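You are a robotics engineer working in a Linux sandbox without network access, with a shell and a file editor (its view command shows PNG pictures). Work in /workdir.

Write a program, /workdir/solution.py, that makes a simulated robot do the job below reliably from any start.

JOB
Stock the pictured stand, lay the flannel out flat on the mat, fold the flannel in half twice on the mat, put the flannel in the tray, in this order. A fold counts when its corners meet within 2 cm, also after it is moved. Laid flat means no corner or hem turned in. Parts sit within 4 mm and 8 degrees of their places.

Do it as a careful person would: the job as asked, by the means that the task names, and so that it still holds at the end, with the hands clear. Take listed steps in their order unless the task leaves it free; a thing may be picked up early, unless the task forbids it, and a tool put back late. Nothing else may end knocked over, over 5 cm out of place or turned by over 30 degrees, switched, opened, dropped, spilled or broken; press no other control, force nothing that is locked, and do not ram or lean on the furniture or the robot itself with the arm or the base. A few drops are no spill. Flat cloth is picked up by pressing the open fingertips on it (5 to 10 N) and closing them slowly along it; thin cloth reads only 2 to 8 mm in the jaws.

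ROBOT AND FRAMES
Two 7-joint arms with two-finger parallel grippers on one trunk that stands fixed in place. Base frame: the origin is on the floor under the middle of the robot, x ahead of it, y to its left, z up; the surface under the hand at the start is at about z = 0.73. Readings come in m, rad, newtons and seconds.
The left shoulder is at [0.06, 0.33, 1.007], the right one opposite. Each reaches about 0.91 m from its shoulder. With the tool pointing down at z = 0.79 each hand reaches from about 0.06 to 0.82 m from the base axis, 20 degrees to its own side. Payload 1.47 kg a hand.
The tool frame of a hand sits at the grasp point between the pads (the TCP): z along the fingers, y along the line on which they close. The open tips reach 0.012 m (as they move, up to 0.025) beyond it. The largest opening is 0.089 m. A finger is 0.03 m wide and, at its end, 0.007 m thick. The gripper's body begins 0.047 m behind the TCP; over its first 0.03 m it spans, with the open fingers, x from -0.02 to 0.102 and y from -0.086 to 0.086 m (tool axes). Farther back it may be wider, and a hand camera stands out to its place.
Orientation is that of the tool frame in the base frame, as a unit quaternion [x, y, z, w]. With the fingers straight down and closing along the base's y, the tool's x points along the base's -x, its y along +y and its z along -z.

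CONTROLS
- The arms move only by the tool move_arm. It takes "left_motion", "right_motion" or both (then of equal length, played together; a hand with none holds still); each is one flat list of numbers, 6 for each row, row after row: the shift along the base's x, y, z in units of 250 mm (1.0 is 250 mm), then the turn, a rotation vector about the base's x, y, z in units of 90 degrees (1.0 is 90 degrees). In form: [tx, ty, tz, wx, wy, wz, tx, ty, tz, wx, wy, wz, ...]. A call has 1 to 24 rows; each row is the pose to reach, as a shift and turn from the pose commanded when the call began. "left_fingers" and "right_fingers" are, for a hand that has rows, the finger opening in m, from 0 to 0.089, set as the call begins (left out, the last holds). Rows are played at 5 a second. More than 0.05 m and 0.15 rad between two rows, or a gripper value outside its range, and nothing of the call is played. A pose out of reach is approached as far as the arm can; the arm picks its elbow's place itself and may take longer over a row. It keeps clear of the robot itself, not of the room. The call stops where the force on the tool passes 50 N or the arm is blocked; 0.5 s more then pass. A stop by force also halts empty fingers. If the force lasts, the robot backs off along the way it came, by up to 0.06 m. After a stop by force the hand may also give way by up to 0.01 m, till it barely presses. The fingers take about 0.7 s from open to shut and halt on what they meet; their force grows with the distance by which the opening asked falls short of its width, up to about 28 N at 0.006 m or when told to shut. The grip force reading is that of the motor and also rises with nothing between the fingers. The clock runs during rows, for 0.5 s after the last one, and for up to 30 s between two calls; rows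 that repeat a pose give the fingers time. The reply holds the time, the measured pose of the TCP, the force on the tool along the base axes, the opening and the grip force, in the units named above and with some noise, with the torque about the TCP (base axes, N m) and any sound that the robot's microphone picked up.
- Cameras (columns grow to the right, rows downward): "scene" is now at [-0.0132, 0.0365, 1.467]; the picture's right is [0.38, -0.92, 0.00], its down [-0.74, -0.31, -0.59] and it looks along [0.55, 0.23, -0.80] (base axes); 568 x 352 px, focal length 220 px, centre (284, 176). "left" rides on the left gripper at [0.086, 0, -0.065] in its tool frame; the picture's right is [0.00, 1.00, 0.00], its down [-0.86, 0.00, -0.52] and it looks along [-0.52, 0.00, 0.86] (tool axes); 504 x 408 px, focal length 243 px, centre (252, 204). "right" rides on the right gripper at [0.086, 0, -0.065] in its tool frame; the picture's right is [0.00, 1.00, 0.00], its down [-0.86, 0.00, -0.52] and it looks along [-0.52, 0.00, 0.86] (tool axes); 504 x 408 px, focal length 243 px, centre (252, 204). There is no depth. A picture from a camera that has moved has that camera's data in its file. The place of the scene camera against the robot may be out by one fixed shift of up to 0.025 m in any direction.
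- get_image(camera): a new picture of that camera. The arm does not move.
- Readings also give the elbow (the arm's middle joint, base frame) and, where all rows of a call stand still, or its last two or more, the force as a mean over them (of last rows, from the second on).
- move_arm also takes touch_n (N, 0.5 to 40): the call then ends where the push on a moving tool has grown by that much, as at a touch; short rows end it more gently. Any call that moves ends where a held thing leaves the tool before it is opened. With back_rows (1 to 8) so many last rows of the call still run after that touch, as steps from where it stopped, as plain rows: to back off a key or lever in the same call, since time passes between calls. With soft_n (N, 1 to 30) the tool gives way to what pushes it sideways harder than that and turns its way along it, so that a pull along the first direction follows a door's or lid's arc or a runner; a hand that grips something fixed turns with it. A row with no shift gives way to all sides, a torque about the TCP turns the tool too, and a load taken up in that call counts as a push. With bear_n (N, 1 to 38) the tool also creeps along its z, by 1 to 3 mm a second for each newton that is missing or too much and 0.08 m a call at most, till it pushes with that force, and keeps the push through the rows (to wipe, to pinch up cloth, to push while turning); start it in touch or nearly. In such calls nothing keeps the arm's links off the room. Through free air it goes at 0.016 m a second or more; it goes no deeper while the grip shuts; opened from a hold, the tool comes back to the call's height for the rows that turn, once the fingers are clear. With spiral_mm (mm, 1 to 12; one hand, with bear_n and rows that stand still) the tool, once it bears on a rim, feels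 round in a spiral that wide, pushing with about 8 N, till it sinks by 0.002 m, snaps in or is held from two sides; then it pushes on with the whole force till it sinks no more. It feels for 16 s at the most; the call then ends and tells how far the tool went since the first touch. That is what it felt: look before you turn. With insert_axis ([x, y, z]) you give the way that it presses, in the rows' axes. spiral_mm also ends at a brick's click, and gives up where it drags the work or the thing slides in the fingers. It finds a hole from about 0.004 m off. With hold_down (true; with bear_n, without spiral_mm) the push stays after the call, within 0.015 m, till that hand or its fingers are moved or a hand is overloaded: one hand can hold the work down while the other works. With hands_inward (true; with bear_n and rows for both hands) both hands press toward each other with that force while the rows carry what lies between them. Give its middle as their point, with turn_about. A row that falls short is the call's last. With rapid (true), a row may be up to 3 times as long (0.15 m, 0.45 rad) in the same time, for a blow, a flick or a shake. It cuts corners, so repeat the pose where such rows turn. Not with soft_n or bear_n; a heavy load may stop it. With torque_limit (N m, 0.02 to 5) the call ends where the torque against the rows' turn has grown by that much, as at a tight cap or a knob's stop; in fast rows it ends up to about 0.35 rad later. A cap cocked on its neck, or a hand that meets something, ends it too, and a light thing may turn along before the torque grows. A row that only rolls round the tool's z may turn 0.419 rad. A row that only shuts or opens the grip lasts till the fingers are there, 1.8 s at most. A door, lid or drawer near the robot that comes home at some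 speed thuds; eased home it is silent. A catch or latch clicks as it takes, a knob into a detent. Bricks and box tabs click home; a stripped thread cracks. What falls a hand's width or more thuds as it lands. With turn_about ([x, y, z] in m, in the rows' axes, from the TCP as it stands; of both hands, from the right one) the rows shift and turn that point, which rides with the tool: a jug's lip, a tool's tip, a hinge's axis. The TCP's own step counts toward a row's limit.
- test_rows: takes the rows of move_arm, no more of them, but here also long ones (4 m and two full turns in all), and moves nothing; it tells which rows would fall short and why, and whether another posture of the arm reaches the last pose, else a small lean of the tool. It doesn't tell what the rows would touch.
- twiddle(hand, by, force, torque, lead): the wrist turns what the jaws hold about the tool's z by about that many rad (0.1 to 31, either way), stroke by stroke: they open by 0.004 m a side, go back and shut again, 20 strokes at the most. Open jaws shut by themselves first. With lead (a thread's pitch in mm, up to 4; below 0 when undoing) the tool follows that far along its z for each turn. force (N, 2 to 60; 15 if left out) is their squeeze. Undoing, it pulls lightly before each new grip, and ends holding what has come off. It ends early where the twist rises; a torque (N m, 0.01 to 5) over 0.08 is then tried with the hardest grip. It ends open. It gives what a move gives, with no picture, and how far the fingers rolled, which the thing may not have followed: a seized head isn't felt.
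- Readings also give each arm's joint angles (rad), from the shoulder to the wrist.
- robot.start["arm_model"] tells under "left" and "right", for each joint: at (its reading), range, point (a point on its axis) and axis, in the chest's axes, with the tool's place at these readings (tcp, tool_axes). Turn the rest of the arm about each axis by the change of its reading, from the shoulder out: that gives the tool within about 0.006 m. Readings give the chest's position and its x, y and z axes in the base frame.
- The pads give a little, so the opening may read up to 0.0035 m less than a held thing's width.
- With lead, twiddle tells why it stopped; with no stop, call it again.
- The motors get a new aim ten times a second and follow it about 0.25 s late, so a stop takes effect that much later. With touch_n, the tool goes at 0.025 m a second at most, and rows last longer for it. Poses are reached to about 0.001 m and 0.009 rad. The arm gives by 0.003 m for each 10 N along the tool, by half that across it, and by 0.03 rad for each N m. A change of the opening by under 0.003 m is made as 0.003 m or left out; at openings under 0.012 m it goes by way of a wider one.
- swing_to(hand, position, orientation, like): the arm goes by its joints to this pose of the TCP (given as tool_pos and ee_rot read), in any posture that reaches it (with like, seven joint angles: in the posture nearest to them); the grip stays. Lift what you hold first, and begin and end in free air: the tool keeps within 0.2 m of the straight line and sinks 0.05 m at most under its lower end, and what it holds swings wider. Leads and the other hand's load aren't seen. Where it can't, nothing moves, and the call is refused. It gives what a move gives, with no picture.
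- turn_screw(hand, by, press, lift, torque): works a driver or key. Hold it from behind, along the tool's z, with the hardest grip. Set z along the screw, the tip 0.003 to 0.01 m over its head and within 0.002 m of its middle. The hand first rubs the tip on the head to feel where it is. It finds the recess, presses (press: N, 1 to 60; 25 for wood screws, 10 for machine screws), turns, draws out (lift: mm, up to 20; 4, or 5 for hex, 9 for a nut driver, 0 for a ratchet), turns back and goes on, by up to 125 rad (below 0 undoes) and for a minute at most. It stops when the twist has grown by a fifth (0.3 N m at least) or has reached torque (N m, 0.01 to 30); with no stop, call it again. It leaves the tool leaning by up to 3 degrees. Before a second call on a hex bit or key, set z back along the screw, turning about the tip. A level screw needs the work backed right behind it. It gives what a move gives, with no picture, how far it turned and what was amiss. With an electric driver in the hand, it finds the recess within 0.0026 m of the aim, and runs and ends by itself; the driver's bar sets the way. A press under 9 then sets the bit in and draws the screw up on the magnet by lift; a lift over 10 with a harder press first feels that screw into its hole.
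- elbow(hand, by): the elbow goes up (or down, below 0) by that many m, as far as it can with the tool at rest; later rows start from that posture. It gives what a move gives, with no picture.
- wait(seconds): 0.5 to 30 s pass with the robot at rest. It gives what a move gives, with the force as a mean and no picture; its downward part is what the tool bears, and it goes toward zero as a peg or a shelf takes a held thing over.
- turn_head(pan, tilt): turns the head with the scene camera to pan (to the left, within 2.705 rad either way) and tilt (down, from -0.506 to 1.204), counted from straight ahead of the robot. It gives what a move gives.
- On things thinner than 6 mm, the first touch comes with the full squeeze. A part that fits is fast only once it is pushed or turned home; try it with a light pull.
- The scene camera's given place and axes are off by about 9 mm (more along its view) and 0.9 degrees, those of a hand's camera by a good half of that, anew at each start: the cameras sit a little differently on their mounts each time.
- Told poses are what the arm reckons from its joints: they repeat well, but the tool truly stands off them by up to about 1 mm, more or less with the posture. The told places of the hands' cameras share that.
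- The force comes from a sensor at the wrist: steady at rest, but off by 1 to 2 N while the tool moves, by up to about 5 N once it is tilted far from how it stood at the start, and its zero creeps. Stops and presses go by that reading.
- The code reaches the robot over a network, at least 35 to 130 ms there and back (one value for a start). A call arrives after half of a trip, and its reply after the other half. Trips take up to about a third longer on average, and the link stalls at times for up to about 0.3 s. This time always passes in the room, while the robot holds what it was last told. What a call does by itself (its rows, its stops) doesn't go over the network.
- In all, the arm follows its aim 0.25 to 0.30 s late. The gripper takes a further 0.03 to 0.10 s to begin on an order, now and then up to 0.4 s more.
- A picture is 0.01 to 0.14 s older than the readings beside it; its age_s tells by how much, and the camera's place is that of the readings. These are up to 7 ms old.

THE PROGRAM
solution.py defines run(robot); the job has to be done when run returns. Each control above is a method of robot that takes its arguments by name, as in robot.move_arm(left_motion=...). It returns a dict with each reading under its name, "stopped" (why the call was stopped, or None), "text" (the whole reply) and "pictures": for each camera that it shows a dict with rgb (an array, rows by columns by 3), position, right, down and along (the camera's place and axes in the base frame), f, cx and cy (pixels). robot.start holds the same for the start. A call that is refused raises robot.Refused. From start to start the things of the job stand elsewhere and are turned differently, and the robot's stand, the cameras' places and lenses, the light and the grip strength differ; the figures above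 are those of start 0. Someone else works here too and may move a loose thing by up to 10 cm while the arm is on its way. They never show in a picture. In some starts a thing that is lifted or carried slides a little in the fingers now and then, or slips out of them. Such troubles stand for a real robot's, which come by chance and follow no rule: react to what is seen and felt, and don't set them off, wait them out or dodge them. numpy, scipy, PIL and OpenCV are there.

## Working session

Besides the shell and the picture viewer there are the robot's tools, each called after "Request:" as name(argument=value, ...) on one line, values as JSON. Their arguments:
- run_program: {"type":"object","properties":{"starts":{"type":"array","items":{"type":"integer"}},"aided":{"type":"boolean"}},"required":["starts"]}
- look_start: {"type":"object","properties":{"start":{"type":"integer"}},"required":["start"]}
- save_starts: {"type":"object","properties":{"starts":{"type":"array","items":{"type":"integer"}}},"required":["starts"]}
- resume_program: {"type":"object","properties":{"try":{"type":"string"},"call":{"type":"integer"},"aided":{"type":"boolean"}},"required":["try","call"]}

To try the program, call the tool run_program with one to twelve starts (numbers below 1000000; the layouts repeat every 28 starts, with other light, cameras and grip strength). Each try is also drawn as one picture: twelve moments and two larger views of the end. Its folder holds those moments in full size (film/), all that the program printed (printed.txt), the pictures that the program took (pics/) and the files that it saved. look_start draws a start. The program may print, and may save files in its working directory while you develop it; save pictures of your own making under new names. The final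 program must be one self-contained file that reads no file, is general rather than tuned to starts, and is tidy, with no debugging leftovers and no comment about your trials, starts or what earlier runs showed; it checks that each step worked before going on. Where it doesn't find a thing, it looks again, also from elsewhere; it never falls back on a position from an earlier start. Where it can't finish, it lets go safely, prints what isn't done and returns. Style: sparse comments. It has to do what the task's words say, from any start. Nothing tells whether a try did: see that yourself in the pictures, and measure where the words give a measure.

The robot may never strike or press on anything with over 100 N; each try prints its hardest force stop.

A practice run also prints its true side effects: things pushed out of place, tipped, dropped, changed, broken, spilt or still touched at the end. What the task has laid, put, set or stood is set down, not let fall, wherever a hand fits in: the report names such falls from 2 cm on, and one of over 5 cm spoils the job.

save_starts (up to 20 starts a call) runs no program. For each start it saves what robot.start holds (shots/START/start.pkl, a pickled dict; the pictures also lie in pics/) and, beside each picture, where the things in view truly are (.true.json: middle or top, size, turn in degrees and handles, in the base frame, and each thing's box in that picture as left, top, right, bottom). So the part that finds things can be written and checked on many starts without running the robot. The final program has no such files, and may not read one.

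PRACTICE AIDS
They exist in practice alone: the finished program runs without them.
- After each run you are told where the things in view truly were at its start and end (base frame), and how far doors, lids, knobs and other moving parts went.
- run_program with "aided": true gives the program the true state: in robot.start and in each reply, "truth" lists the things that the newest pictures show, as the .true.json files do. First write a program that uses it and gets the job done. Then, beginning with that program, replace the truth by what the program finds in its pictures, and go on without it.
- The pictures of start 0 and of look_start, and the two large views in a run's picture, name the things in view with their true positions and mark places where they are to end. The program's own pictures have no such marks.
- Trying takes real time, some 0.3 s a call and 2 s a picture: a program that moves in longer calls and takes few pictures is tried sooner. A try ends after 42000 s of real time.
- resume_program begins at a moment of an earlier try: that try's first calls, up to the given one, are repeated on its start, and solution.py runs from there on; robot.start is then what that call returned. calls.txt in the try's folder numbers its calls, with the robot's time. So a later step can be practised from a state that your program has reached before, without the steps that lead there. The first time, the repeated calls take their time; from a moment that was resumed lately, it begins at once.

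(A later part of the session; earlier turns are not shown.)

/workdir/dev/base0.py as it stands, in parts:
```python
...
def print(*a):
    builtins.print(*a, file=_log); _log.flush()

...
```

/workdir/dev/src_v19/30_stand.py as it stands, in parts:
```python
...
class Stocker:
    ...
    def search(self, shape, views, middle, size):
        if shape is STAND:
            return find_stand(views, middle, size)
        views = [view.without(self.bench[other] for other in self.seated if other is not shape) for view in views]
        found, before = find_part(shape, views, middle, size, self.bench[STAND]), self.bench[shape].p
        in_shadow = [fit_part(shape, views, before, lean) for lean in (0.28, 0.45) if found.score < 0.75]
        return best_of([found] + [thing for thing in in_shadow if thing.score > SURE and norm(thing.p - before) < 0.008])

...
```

```bash
cd /workdir && cat > dev/b3.py <<'EOF'
import glob,re,numpy as np,collections
T=collections.defaultdict(list)
for d in sorted(glob.glob('/workdir/runs/0[678]*_start*')):
    run=d.split('/')[-1]
    if run[:3] not in('062','069','072','078','081','083','084','086'): continue
    try: txt=open(d+'/log.txt').read()
    except: continue
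    for blk in txt.split('\nSTEP '):
        m=re.search(r"choose \S+ \[\('(\w+)', array\(\[(.*?)\]\), np.float64\((\S+?)\).*?\('(\w+)', array\(\[(.*?)\]\), np.float64\((\S+?)\)",blk)
        if not m or 'outline' not in blk: continue
        h1,p1,y1,h2,p2,y2=m.groups(); P={h1:np.array(eval(p1)),h2:np.array(eval(p2))}; Y={h1:float(y1),h2:float(y2)}
        ang=np.arctan2(*(P['left']-P['right'])[::-1]); kind={0:'Lfar',1:'across',2:'Lnear',-2:'Lnear',-1:'crossed'}[int(round(ang/(np.pi/2)))]
        ok='stretched' in blk; n=len(re.findall(r'^near ',blk,re.M)); hands=set(re.findall(r'^near (\w+)',blk,re.M))
        if kind=='across' and len(hands)==2: T[kind,'ok'].append('') ; continue
        T[kind,h1+' first','L%.0f'%Y['left'],'R%.0f'%Y['right']].append(('+' if len(hands)==2 else '-')+('' if len(hands)==2 else '%s(%.2f,%.2f|%.2f,%.2f|%.1f,%.1f)'%(run[-3:],*P['left'],*P['right'],Y['left'],Y['right'])))
for k in sorted(T): print(k,len(T[k]),'ok',sum(x=='+' for x in T[k]),' '.join(x for x in T[k] if len(x)>1))
EOF
python3 dev/b3.py | cut -c1-700; grep -h "would fall short" runs/086_*/trace.txt | grep hover | cut -c1-250 | sed 's/^[0-9]* //' | sort | uniq -c | sort -rn | head -30
```

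```text
('Lfar', 'left first', 'L-2', 'R-3') 1 ok 1 
('Lfar', 'left first', 'L-3', 'R-2') 3 ok 3 
('Lfar', 'left first', 'L-3', 'R-3') 60 ok 58 -557(0.42,0.36|0.25,0.33|-2.9,-3.0) -654(0.64,0.12|0.31,0.15|-3.3,-3.0)
('Lfar', 'left first', 'L-3', 'R-4') 7 ok 7 
('Lfar', 'left first', 'L-4', 'R-3') 1 ok 0 -618(0.53,0.21|0.26,0.30|-3.7,-3.0)
('Lfar', 'left first', 'L-4', 'R-4') 1 ok 1 
('Lfar', 'left first', 'L-5', 'R-3') 1 ok 0 -503(0.59,0.26|0.26,0.31|-5.5,-3.1)
('Lfar', 'left first', 'L-6', 'R-3') 14 ok 13 -620(0.65,0.10|0.31,0.10|-6.2,-3.2)
('Lfar', 'left first', 'L-6', 'R-4') 1 ok 1 
('Lfar', 'left first', 'L-6', 'R-5') 1 ok 1 
('Lfar', 'right first', 'L-1', 'R-3') 1 ok 1 
('Lfar', 'right first', 'L-2', 'R-1') 1 ok 1 
('Lfar', 'right first', 'L-2', 'R-2') 11 ok 11 
('Lfar', 'right first', 'L-2', 'R-3') 52 ok 51 -551(0.49,0.31|0.22,0.15|-2.3,-2.7)
('Lfar', 'right first', 'L-2', 'R-4') 1 ok 1 
('Lfar', 'right first', 'L-3', 'R-2') 3 ok 3 
('Lfar', 'right first', 'L-3', 'R-3') 130 ok 130 
('Lfar', 'right first', 'L-3', 'R-4') 1 ok 1 
('Lfar', 'right first', 'L-3', 'R-5') 3 ok 3 
('Lfar', 'right first', 'L-4', 'R-2') 1 ok 1 
('Lfar', 'right first', 'L-4', 'R-3') 9 ok 9 
('Lfar', 'right first', 'L-6', 'R-3') 35 ok 5 -452(0.65,0.09|0.31,0.09|-6.2,-3.2) -479(0.58,0.06|0.24,0.05|-6.3,-3.1) -503(0.59,0.26|0.27,0.31|-5.9,-3.1) -541(0.61,0.01|0.27,-0.00|-6.1,-3.1) -541(0.61,0.08|0.25,0.08|-6.2,-3.3) -545(0.59,-0.02|0.25,-0.01|-6.3,-3.2) -548(0.60,0.06|0.26,0.05|-6.2,-3.2) -592(0.64,0.11|0.31,0.11|-6.3,-3.2) -599(0.60,0.17|0.25,0.15|-5.9,-3.0) -599(0.60,0.16|0.26,0.15|-6.0,-3.1) -601(0.60,0.01|0.26,0.01|-6.2,-3.2) -607(0.64,0.20|0.33,0.12|-5.7,-2.9) -607(0.63,0.19|0.32,0.13|-5.9,-3.1) -610(0.62,-0.01|0.27,-0.03|-6.3,-3.0) -610(0.61,-0.01|0.27,-0.03|-5.9,-3.1) -610(0.60,-0.03|0.26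,-0.03|-6.2,-3.1) -620(0.65,0.08|0.31,0.10|-6.3,-3.3) -620(0.64,0.09|0.31,0.10|-6.2,-3.
('Lfar', 'right first', 'L-6', 'R-4') 1 ok 1 
('Lfar', 'right first', 'L-6', 'R-5') 1 ok 0 -470(0.61,-0.02|0.27,-0.04|-6.3,-4.9)
('Lnear', 'left first', 'L-3', 'R-0') 4 ok 4 
('Lnear', 'left first', 'L-3', 'R-2') 1 ok 1 
('Lnear', 'left first', 'L-3', 'R-3') 15 ok 15 
('Lnear', 'left first', 'L-3', 'R-4') 1 ok 1 
('Lnear', 'left first', 'L-3', 'R0') 1 ok 1 
('Lnear', 'left first', 'L-4', 'R-4') 1 ok 1 
('Lnear', 'right first', 'L-1', 'R-4') 1 ok 1 
('Lnear', 'right first', 'L-3', 'R-0') 1 ok 1 
('Lnear', 'right first', 'L-3', 'R-3') 14 ok 11 -597(0.19,0.09|0.49,0.08|-3.0,-2.7) -601(0.34,-0.25|0.48,-0.26|-3.1,-3.2) -624(0.28,0.11|0.61,0.09|-3.4,-3.2)
('Lnear', 'right first', 'L-3', 'R-4') 3 ok 3 
('Lnear', 'right first', 'L-3', 'R0') 1 ok 1 
('Lnear', 'right first', 'L-4', 'R-3') 1 ok 1 
('Lnear', 'right first', 'L-4', 'R-4') 1 ok 1 
('across', 'left first', 'L-1', 'R-5') 2 ok 0 -601(0.47,-0.08|0.49,-0.26|-1.3,-4.8) -603(0.44,-0.09|0.44,-0.26|-1.4,-4.5)
('across', 'left first', 'L-2', 'R-5') 9 ok 0 -450(0.59,0.40|0.60,0.06|-1.6,-4.7) -455(0.58,0.43|0.56,0.09|-1.7,-4.8) -548(0.60,0.36|0.60,0.05|-1.7,-4.7) -593(0.51,-0.14|0.45,-0.29|-2.0,-5.0) -601(0.48,-0.10|0.47,-0.26|-1.6,-5.1) -603(0.46,-0.10|0.44,-0.27|-1.7,-4.9) -603(0.44,-0.09|0.44,-0.26|-1.8,-4.5) -603(0.44,-0.08|0.45,-0.25|-1.6,-4.8) -615(0.51,0.41|0.53,0.08|-1.5,-4.6)
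('across', 'left first', 'L-2', 'R-6') 1 ok 0 -593(0.50,-0.13|0.45,-0.29|-1.7,-5.5)
('across', 'ok') 314 ok 0 
('across', 'right first', 'L-1', 'R-4') 5 ok 0 -485(0.51,0.30|0.51,0.12|-1.4,-4.5) -497(0.45,0.34|0.51,0.16|-1.3,-3.9) -541(0.51,0.30|0.51,0.12|-1.2,-4.5) -581(0.44,0.34|0.51,0.16|-1.3,-3.8) -597(0.51,0.30|0.51,0.12|-1.4,-4.5)
('across', 'right first', 'L-1', 'R-5') 1 ok 0 -603(0.60,0.37|0.62,0.03|-1.4,-4.7)
      1 can_play<travel<hover test_rows  ['right hand would fall short: row 23, 24 (row 23: joint 7 at its end (1 is at the shoulder); short by 0.001 m and 0.489 rad; another posture of the arm reaches the last pose)']
      1 can_play<travel<hover test_rows  ['right hand would fall short: row 23, 24 (row 23: joint 7 at its end (1 is at the shoulder); short by 0.001 m and 0.384 rad; another posture of the arm reaches the last pose)']
      1 can_play<travel<hover test_rows  ['right hand would fall short: row 23, 24 (row 23: joint 7 at its end (1 is at the shoulder); short by 0.001 m and 0.192 rad; another posture of the arm reaches the last pose)']
      1 can_play<travel<hover test_rows  ['right hand would fall short: row 22, 23, 24 (row 22: joint 7 at its end (1 is at the shoulder); short by 0.002 m and 0.471 rad; another posture of the arm reaches the last pose)']
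      1 can_play<travel<hover test_rows  ['right hand would fall short: row 22, 23, 24 (row 22: joint 7 at its end (1 is at the shoulder); short by 0.001 m and 0.209 rad; another posture of the arm reaches the last pose)']
      1 can_play<travel<hover test_rows  ['right hand would fall short: row 21, 22 (row 21: joint 7 at its end (1 is at the shoulder); short by 0.001 m and 0.14 rad; another posture of the arm reaches the last pose)']
      1 can_play<travel<hover test_rows  ['right hand would fall short: row 19, 20 (row 19: joint 2, 7 at its end (1 is at the shoulder); short by 0.001 m and 0.227 rad; another posture of the arm reaches the last pose)']
      1 can_play<travel<hover test_rows  ['right hand would fall short: row 11, 12, 13 (row 11: the arm would meet the other arm; short by 0.014 m and 0.052 rad; another posture of the arm reaches the last pose)']
      1 can_play<travel<hover test_rows  ['left hand would fall short: row 19, 20, 21, 22, 23, 24 (row 19: the arm would meet the other arm; short by 0.003 m and 1.1 rad; another posture of the arm reaches the last pose)']
      1 can_play<travel<hover test_rows  ['left hand would fall short: row 19, 20, 21, 22, 23, 24 (row 19: the arm would meet the other arm; short by 0.002 m and 0.89 rad; another posture of the arm reaches the last pose)']
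      1 can_play<travel<hover test_rows  ['left hand would fall short: row 18, 19, 20, 21, 22, 23, 24 (row 18: the arm would meet the other arm; short by 0.005 m and 0.89 rad; another posture of the arm reaches the last pose)']
      1 can_play<travel<hover test_rows  ['left hand would fall short: row 18, 19, 20, 21, 22, 23, 24 (row 18: the arm would meet the other arm; short by 0.004 m and 0.838 rad; another posture of the arm reaches the last pose)']
      1 can_play<travel<hover test_rows  ['left hand would fall short: row 18, 19, 20, 21, 22, 23, 24 (row 18: the arm would meet the other arm; short by 0.004 m and 0.82 rad; another posture of the arm reaches the last pose)']
      1 can_play<travel<hover test_rows  ['left hand would fall short: row 18, 19, 20, 21, 22, 23, 24 (row 18: the arm would meet the other arm; short by 0.004 m and 0.803 rad; another posture of the arm reaches the last pose)']
      1 can_play<travel<hover test_rows  ['left hand would fall short: row 18, 19, 20, 21, 22, 23, 24 (row 18: the arm would meet the other arm; short by 0.004 m and 0.716 rad; another posture of the arm reaches the last pose)']
      1 can_play<travel<hover test_rows  ['left hand would fall short: row 18, 19, 20, 21, 22, 23, 24 (row 18: the arm would meet the other arm; short by 0.002 m and 0.96 rad; another posture of the arm reaches the last pose)']
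      1 can_play<travel<hover test_rows  ['left hand would fall short: row 17, 18, 19, 20, 21, 22, 23, 24 (row 17: the arm would meet the other arm; short by 0.005 m and 0.977 rad; another posture of the arm reaches the last pose)']
      1 can_play<travel<hover test_rows  ['left hand would fall short: row 15, 16, 17, 18, 19, 20, 21, 22, 23, 24 (row 15: joint 7 at its end (1 is at the shoulder); short by 0.001 m and 1.693 rad; another posture of the arm reaches the last pose)']
```

```bash
cd /workdir && cat > dev/b4.py <<'EOF'
import glob,re,numpy as np
for d in sorted(glob.glob('/workdir/runs/086_start*')):
    txt=open(d+'/log.txt').read()
    for blk in txt.split('\nSTEP '):
        m=re.search(r"choose \S+ \[\('(\w+)', array\(\[(.*?)\]\), np.float64\((\S+?)\).*?\('(\w+)', array\(\[(.*?)\]\), np.float64\((\S+?)\)",blk)
        s=re.search(r"spot \[(.*?)\] Spot\(middle=array\(\[(.*?)\]\), way=array\(\[(.*?)\]\), run_up=\S*?(0\.\d+)",blk)
        o=re.findall(r"outline (\S+) uneven (\S+) .* own (.*?) fill",blk)
        if not(m and s and o and 'stretched' in blk) or float(o[-1][0])<.97: continue
        h1,p1,y1,h2,p2,y2=m.groups(); P={h1:np.array(eval(p1)),h2:np.array(eval(p2))}; Y={h1:float(y1),h2:float(y2)}
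        ang=np.arctan2(*(P['left']-P['right'])[::-1]); kind={0:'Lfar',1:'across',2:'Lnear',-2:'Lnear',-1:'crossed'}[int(round(ang/(np.pi/2)))]
        c=np.array([eval(x) for x in o[-1][2].split()])[:,:2]; sp=np.array(eval(s.group(2)))*1000; mat=sp-np.array(s.group(1).split(),float)*1000
        ins=(np.array([205,220])-np.abs(c-mat)).min(0)
        print(d[-3:],kind,'L%.1f R%.1f'%(Y['left'],Y['right']),'run',s.group(4)[:5],'off',(c.mean(0)-sp).round(),'spot-mat',(sp-mat).round(),'inset',ins.round(),'u',o[-1][1],re.findall(r'stretched \S+ (\S{5})',blk))
EOF
python3 dev/b4.py; grep -n "^mat" runs/086_start64[89]/log.txt | head
```

```text
645 across L-1.8 R-5.2 run 0.08 off [-0. -7.] spot-mat [-5. 19.] inset [33. 37.] u 3.6 ['0.316']
645 across L-1.4 R-4.9 run 0.08 off [4. 0.] spot-mat [-5. 19.] inset [36. 33.] u 7.0 ['0.316']
647 across L-1.3 R-4.4 run 0.041 off [ 2. -4.] spot-mat [-33.  10.] inset [ 8. 44.] u 3.5 ['0.307']
647 Lnear L-3.1 R-0.0 run 0.041 off [ 3. -1.] spot-mat [-33.  10.] inset [ 8. 43.] u 7.2 ['0.318']
648 Lfar L-2.1 R-2.5 run 0.074 off [3. 1.] spot-mat [-28.   5.] inset [14. 22.] u 19.7 ['0.270']
648 Lfar L-3.9 R-3.0 run 0.074 off [-27.  19.] spot-mat [-28.   5.] inset [-34.  10.] u 2.6 ['0.317']
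648 Lfar L-3.0 R-3.0 run 0.074 off [-10.  10.] spot-mat [-28.   5.] inset [-8. 28.] u 6.8 ['0.316']
649 Lfar L-2.1 R-3.2 run 0.067 off [-4. 11.] spot-mat [-23.  10.] inset [ 8. 25.] u 12.4 ['0.317']
649 Lfar L-3.0 R-3.0 run 0.067 off [-1.  7.] spot-mat [-23.  10.] inset [14. 34.] u -2.9 ['0.317']
649 Lfar L-3.1 R-3.1 run 0.067 off [-21.  22.] spot-mat [-23.  10.] inset [-22.   2.] u 5.5 ['0.316']
649 Lfar L-3.5 R-3.0 run 0.067 off [ 7. -2.] spot-mat [-23.  10.] inset [24. 44.] u 14.0 ['0.318']
649 Lfar L-3.2 R-3.1 run 0.067 off [-2.  0.] spot-mat [-23.  10.] inset [ 8. 42.] u 0.5 ['0.318']
649 across L-2.0 R-2.1 run 0.067 off [-2.  6.] spot-mat [-23.  10.] inset [15. 39.] u 2.7 ['0.307']
649 Lfar L-3.0 R-3.1 run 0.067 off [-4.  9.] spot-mat [-23.  10.] inset [10. 31.] u 0.2 ['0.311']
651 across L-1.6 R-2.5 run 0.078 off [-14.  17.] spot-mat [-23. -10.] inset [ 5. 47.] u 17.9 ['0.318']
651 Lfar L-3.2 R-3.1 run 0.078 off [ 8. 27.] spot-mat [-23. -10.] inset [24. 31.] u 0.3 ['0.289']
651 Lfar L-3.1 R-3.2 run 0.078 off [ 5. -3.] spot-mat [-23. -10.] inset [11. 30.] u 1.3 ['0.317']
654 across L-1.6 R-4.8 run 0.078 off [3. 2.] spot-mat [-19.   5.] inset [20. 44.] u 5.0 ['0.312']
654 across L-1.7 R-4.8 run 0.078 off [10. 12.] spot-mat [-19.   5.] inset [22. 25.] u 2.3 ['0.317']
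655 Lfar L-2.8 R-3.0 run 0.072 off [0. 6.] spot-mat [-33.  10.] inset [ 7. 37.] u -0.2 ['0.303']
655 Lfar L-3.1 R-3.2 run 0.072 off [-1.  3.] spot-mat [-33.  10.] inset [ 3. 40.] u -2.0 ['0.312']
657 Lfar L-2.0 R-3.3 run 0.050 off [-2.  8.] spot-mat [-28. -19.] inset [ 2. 42.] u 13.5 ['0.317']
657 across L-1.4 R-4.6 run 0.050 off [  0. -10.] spot-mat [-28. -19.] inset [10. 22.] u 1.0 ['0.285']
657 Lnear L-3.1 R-0.0 run 0.050 off [3. 2.] spot-mat [-28. -19.] inset [14. 32.] u 11.1 ['0.318']
657 across L-1.5 R-4.6 run 0.050 off [1. 2.] spot-mat [-28. -19.] inset [12. 33.] u 4.5 ['0.315']
659 Lfar L-2.9 R-3.0 run 0.08 off [-3.  2.] spot-mat [ -5. -14.] inset [28. 42.] u 4.0 ['0.315']
659 Lfar L-3.2 R-3.0 run 0.08 off [-2. 14.] spot-mat [ -5. -14.] inset [30. 47.] u -1.0 ['0.315']
663 across L-1.6 R-4.8 run 0.08 off [-43.   7.] spot-mat [-28.  33.] inset [-31.   9.] u 18.6 ['0.235']
663 Lfar L-3.4 R-3.1 run 0.08 off [ 1. -6.] spot-mat [-28.  33.] inset [-2. 28.] u 9.5 ['0.318']
663 Lfar L-3.2 R-3.1 run 0.08 off [-5. 11.] spot-mat [-28.  33.] inset [ 0. -1.] u 11.5 ['0.316']
663 Lfar L-3.0 R-3.1 run 0.08 off [-3. 10.] spot-mat [-28.  33.] inset [ 6. 10.] u 11.3 ['0.317']
663 across L-1.5 R-4.9 run 0.08 off [  0. -17.] spot-mat [-28.  33.] inset [-1. 21.] u 16.8 ['0.309']
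666 Lfar L-1.9 R-3.2 run 0.066 off [-3. 17.] spot-mat [-28.  -5.] inset [13. 31.] u 12.9 ['0.317']
666 Lfar L-3.0 R-3.0 run 0.066 off [2. 8.] spot-mat [-28.  -5.] inset [12. 48.] u -1.4 ['0.309']
666 Lfar L-2.7 R-3.3 run 0.066 off [3. 2.] spot-mat [-28.  -5.] inset [14. 51.] u 1.6 ['0.306']
666 across L-1.6 R-4.7 run 0.066 off [ 1. -4.] spot-mat [-28.  -5.] inset [12. 42.] u -4.8 ['0.318']
666 across L-1.6 R-4.7 run 0.066 off [-43.  34.] spot-mat [-28.  -5.] inset [-44.  10.] u 2.8 ['0.306']
666 Lfar L-3.0 R-3.0 run 0.066 off [-5.  3.] spot-mat [-28.  -5.] inset [ 2. 54.] u 2.9 ['0.318']
666 Lfar L-3.2 R-3.0 run 0.066 off [-32.  27.] spot-mat [-28.  -5.] inset [-34.  20.] u 5.2 ['0.309']
670 across L-1.8 R-2.2 run 0.08 off [  4. -11.] spot-mat [0. 5.] inset [38. 40.] u 19.0 ['0.293']
670 across L-1.6 R-4.8 run 0.08 off [-2.  4.] spot-mat [0. 5.] inset [39. 44.] u 8.7 ['0.315']
670 Lfar L-2.7 R-3.1 run 0.08 off [-2.  4.] spot-mat [0. 5.] inset [32. 44.] u 6.0 ['0.311']
runs/086_start648/log.txt:2:mat 0.74 [[ 0.7 -0.4 -0. ] t0.0/0 y0.1]
runs/086_start649/log.txt:2:mat 0.81 [[-0.7  0.2  0. ] t0.0/0 y0.0]
```

```bash
cd /workdir && for a in "648 500 523" "649 418 442" "649 600 625" "666 1066 1090" "666 1212 1237" "659 440 472"; do set -- $a; echo "=== $1"; awk -v a=$2 -v b=$3 '{for(i=1;i<=NF;i++) if($i ~ /^t=/){t=substr($i,3)+0}} t>a && t<b' runs/086_start$1/trace.txt | grep  "carry<\|release<" | grep -v test_rows | sed 's/J\[[^]]*\]//g' | cut -c1-230; done; sed -n '/def carry/,/def near_tray/p' src/50_cloth.py
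```

```text
=== 648
344 carry<lay<spread move_arm t=502.8 {} | l [0.7114, 0.4034, 1.0652] F[0.29, -0.01, -0.07] g0.0018/23.0  | r [0.7023, 0.0877, 1.0702] F[-0.81, -0.43, -1.01] g0.0028/4.6  
345 carry<lay<spread move_arm t=508.0 {} | l [0.3397, 0.4055, 0.7652] F[1.03, 0.09, 2.69] g0.0018/23.7  | r [0.339, 0.0928, 0.7638] F[-0.41, -0.07, -0.73] g0.0028/4.6  
346 release<lay<spread move_arm t=509.7 {'left_fingers': 0.028, 'right_fingers': 0.028} | l [0.3391, 0.4052, 0.7637] F[0.71, 0.51, 0.89] g0.0276/0.1  | r [0.339, 0.0928, 0.7638] F[-0.34, -0.69, -0.71] g0.028/0.0  
347 carry<release<lay move_arm t=512.9 {} | l [0.28, 0.4152, 0.7614] F[0.4, 0.5, 0.1] g0.0276/0.1  | r [0.2794, 0.0834, 0.7591] F[-0.4, -0.7, -0.6] g0.028/0.1  
348 carry<release<lay move_arm t=514.7 {} | l [0.2705, 0.4149, 0.817] F[0.5, 0.5, 0.1] g0.0276/0.0  | r [0.2665, 0.0832, 0.8142] F[-0.6, -0.5, -0.8] g0.028/0.0  
=== 649
282 carry<lay<spread move_arm t=418.2 {} | l [0.5227, 0.3565, 1.0968] F[-0.22, -0.21, -0.24] g0.0019/22.3  | r [0.5233, 0.053, 1.0964] F[-0.11, -0.71, 0.05] g0.0028/4.8  
283 carry<lay<spread move_arm t=419.3 {'touch_n': 4} | l [0.5241, 0.3638, 1.0965] F[-0.1, -3.5, 0.0] g0.0019/22.1  | r [0.5233, 0.0472, 1.097] F[-0.4, 3.1, -0.5] g0.0028/4.9  
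284 carry<lay<spread move_arm t=422.3 {} | l [0.6611, 0.3613, 1.0613] F[0.04, -2.4, -0.19] g0.0019/22.0  | r [0.6535, 0.0453, 1.0668] F[-0.24, 1.78, -0.81] g0.0028/4.9  
285 carry<lay<spread move_arm t=427.5 {} | l [0.2918, 0.3606, 0.7638] F[0.54, -2.31, 1.93] g0.0019/21.6  | r [0.2921, 0.0486, 0.7636] F[-0.22, 1.39, -0.44] g0.0028/4.8  
286 release<lay<spread move_arm t=428.9 {'left_fingers': 0.028, 'right_fingers': 0.028} | l [0.2921, 0.3609, 0.7637] F[0.18, -0.64, 0.37] g0.0279/0.0  | r [0.2922, 0.0486, 0.7637] F[-0.28, -0.33, -0.38] g0.0279/0.0  
287 carry<release<lay move_arm t=432.1 {} | l [0.2372, 0.3697, 0.7624] F[0.0, 0.3, -0.6] g0.0279/0.2  | r [0.2325, 0.0393, 0.7594] F[-0.1, -0.5, -0.2] g0.0279/0.1  
288 carry<release<lay move_arm t=433.8 {} | l [0.2244, 0.3734, 0.8188] F[-0.1, 0.1, -0.8] g0.0279/0.1  | r [0.2198, 0.0385, 0.813] F[0.1, -0.6, -0.7] g0.0279/0.0  
=== 649
387 carry<lay<spread move_arm t=600.9 {} | l [0.292, 0.3622, 0.7631] F[0.08, -0.11, 0.43] g0.0025/21.5  | r [0.2922, 0.0486, 0.7626] F[0.09, -0.74, -0.27] g0.0028/2.9  
388 release<lay<spread move_arm t=602.2 {'left_fingers': 0.028, 'right_fingers': 0.028} | l [0.2921, 0.3622, 0.7631] F[0.09, -0.07, 0.45] g0.0285/0.2  | r [0.2922, 0.0486, 0.7627] F[0.24, -0.93, -0.13] g0.0279/0.0  
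389 carry<release<lay move_arm t=605.4 {} | l [0.237, 0.3717, 0.7627] F[0.1, 0.4, -0.4] g0.0285/0.0  | r [0.2322, 0.0383, 0.7586] F[0.0, -0.6, 0.1] g0.0279/0.1  
390 carry<release<lay move_arm t=607.2 {} | l [0.225, 0.3737, 0.8171] F[0.1, 0.5, -0.3] g0.0285/0.1  | r [0.2203, 0.0392, 0.8129] F[0.0, -0.9, -0.2] g0.0279/0.0  
=== 666
703 carry<lay<spread move_arm t=1066.7 {} | l [0.6551, 0.2911, 1.0617] F[-0.05, -0.18, -0.71] g0.0028/13.1  | r [0.6509, -0.0102, 1.0643] F[-0.06, 0.39, -1.23] g0.0028/4.5  ['hardest press of base, trunk or arm so far: 42 N']
704 carry<lay<spread move_arm t=1071.9 {} | l [0.2884, 0.2915, 0.7635] F[-0.24, -0.24, -0.51] g0.0028/13.0  | r [0.2876, -0.0103, 0.7632] F[0.1, 0.31, -0.95] g0.0028/3.8  ['hardest press of base, trunk or arm so far: 42 N']
705 release<lay<spread move_arm t=1073.1 {'left_fingers': 0.028, 'right_fingers': 0.028} | l [0.2883, 0.2915, 0.7634] F[-0.22, -0.1, -0.38] g0.0277/0.1  | r [0.2876, -0.0103, 0.7632] F[0.13, 0.24, -0.83] g0.028/0.0  ['hardest pres
706 carry<release<lay move_arm t=1076.3 {} | l [0.233, 0.3004, 0.7623] F[-0.3, -0.5, -0.6] g0.0277/0.0  | r [0.2276, -0.0193, 0.759] F[0.2, 0.3, -0.7] g0.028/0.0  ['hardest press of base, trunk or arm so far: 42 N']
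707 carry<release<lay move_arm t=1078.1 {} | l [0.2242, 0.3013, 0.8181] F[-0.4, -0.8, -1.0] g0.0277/0.4  | r [0.2157, -0.0198, 0.8141] F[0.2, 0.4, -0.7] g0.028/0.0  ['hardest press of base, trunk or arm so far: 42 N']
=== 666
783 carry<lay<spread move_arm t=1212.7 {} | l [0.519, 0.2907, 1.0967] F[-0.5, -0.13, -0.28] g0.0028/8.4  | r [0.5188, -0.0085, 1.0961] F[0.41, 0.31, -0.98] g0.0028/3.0  ['hardest press of base, trunk or arm so far: 42 N']
784 carry<lay<spread move_arm t=1214.2 {'touch_n': 4} | l [0.5193, 0.295, 1.0964] F[0.0, -1.3, -0.2] g0.0028/8.1  | r [0.5189, -0.0143, 1.0966] F[0.2, 1.5, -1.2] g0.0028/3.7  ['hardest press of base, trunk or arm so far: 42 N', "s
785 carry<lay<spread move_arm t=1217.3 {} | l [0.6554, 0.2933, 1.0615] F[0.04, -0.16, -0.65] g0.0028/8.4  | r [0.6506, -0.0124, 1.0647] F[0.18, 0.21, -1.35] g0.0028/3.2  ['hardest press of base, trunk or arm so far: 42 N']
786 carry<lay<spread move_arm t=1222.5 {} | l [0.2878, 0.2917, 0.7639] F[-0.3, -0.13, -0.28] g0.0028/7.6  | r [0.2882, -0.0109, 0.7632] F[0.05, 0.13, -1.18] g0.0028/3.3  ['hardest press of base, trunk or arm so far: 42 N']
787 release<lay<spread move_arm t=1223.9 {'left_fingers': 0.028, 'right_fingers': 0.028} | l [0.2878, 0.2917, 0.764] F[-0.22, 0.02, -0.2] g0.0277/0.1  | r [0.2881, -0.011, 0.7631] F[0.08, 0.07, -1.07] g0.028/0.0  ['hardest press o
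788 carry<release<lay move_arm t=1227.1 {} | l [0.2331, 0.2986, 0.7638] F[-0.4, -0.4, -0.1] g0.0277/0.0  | r [0.228, -0.0205, 0.7593] F[0.1, -0.1, -1.2] g0.028/0.1  ['hardest press of base, trunk or arm so far: 42 N']
789 carry<release<lay move_arm t=1228.9 {} | l [0.2228, 0.3017, 0.818] F[-0.3, -0.3, -0.5] g0.0277/0.0  | r [0.2164, -0.0209, 0.8127] F[0.3, 0.1, -1.2] g0.028/0.1  ['hardest press of base, trunk or arm so far: 42 N']
=== 659
298 carry<lay<spread move_arm t=441.6 {} | l [0.6902, 0.3399, 1.064] F[0.04, -1.77, -0.6] g0.0027/7.1  | r [0.6833, 0.0261, 1.0673] F[-0.23, 0.87, -1.33] g0.0027/7.2  
299 carry<lay<spread move_arm t=447.0 {} | l [0.3109, 0.338, 0.7634] F[0.18, 0.04, 0.26] g0.0027/8.0  | r [0.3115, 0.0269, 0.7633] F[-0.3, 0.35, -0.43] g0.0027/7.7  
300 release<lay<spread move_arm t=448.2 {'left_fingers': 0.028, 'right_fingers': 0.028} | l [0.311, 0.338, 0.7634] F[0.13, 0.33, -0.1] g0.0281/0.0  | r [0.3116, 0.0269, 0.7633] F[-0.26, -0.18, -0.39] g0.0277/0.1  
301 carry<release<lay move_arm t=451.4 {} | l [0.2566, 0.3481, 0.7621] F[0.0, 0.6, -0.3] g0.0281/0.0  | r [0.2511, 0.0173, 0.7601] F[-0.2, -0.2, -0.4] g0.0277/0.1  
302 carry<release<lay move_arm t=453.2 {} | l [0.2432, 0.3471, 0.8164] F[-0.1, 0.7, -0.3] g0.0281/0.0  | r [0.2395, 0.0174, 0.8126] F[-0.4, -0.3, -0.4] g0.0277/0.0  
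    def carry(self, stops, way, step, rest=0, **options):
        """Takes the held cloth through stops. Returns whether all went well."""
        done = self.rig.move(self.routes(stops, way)[0], step=step, rest=rest, **options)
        if not done and self.rig.bumped():
            self.bench.bumps += 1
        return self.holds() and (done or "touch_n" in options)

    def near_tray(self, places):
```

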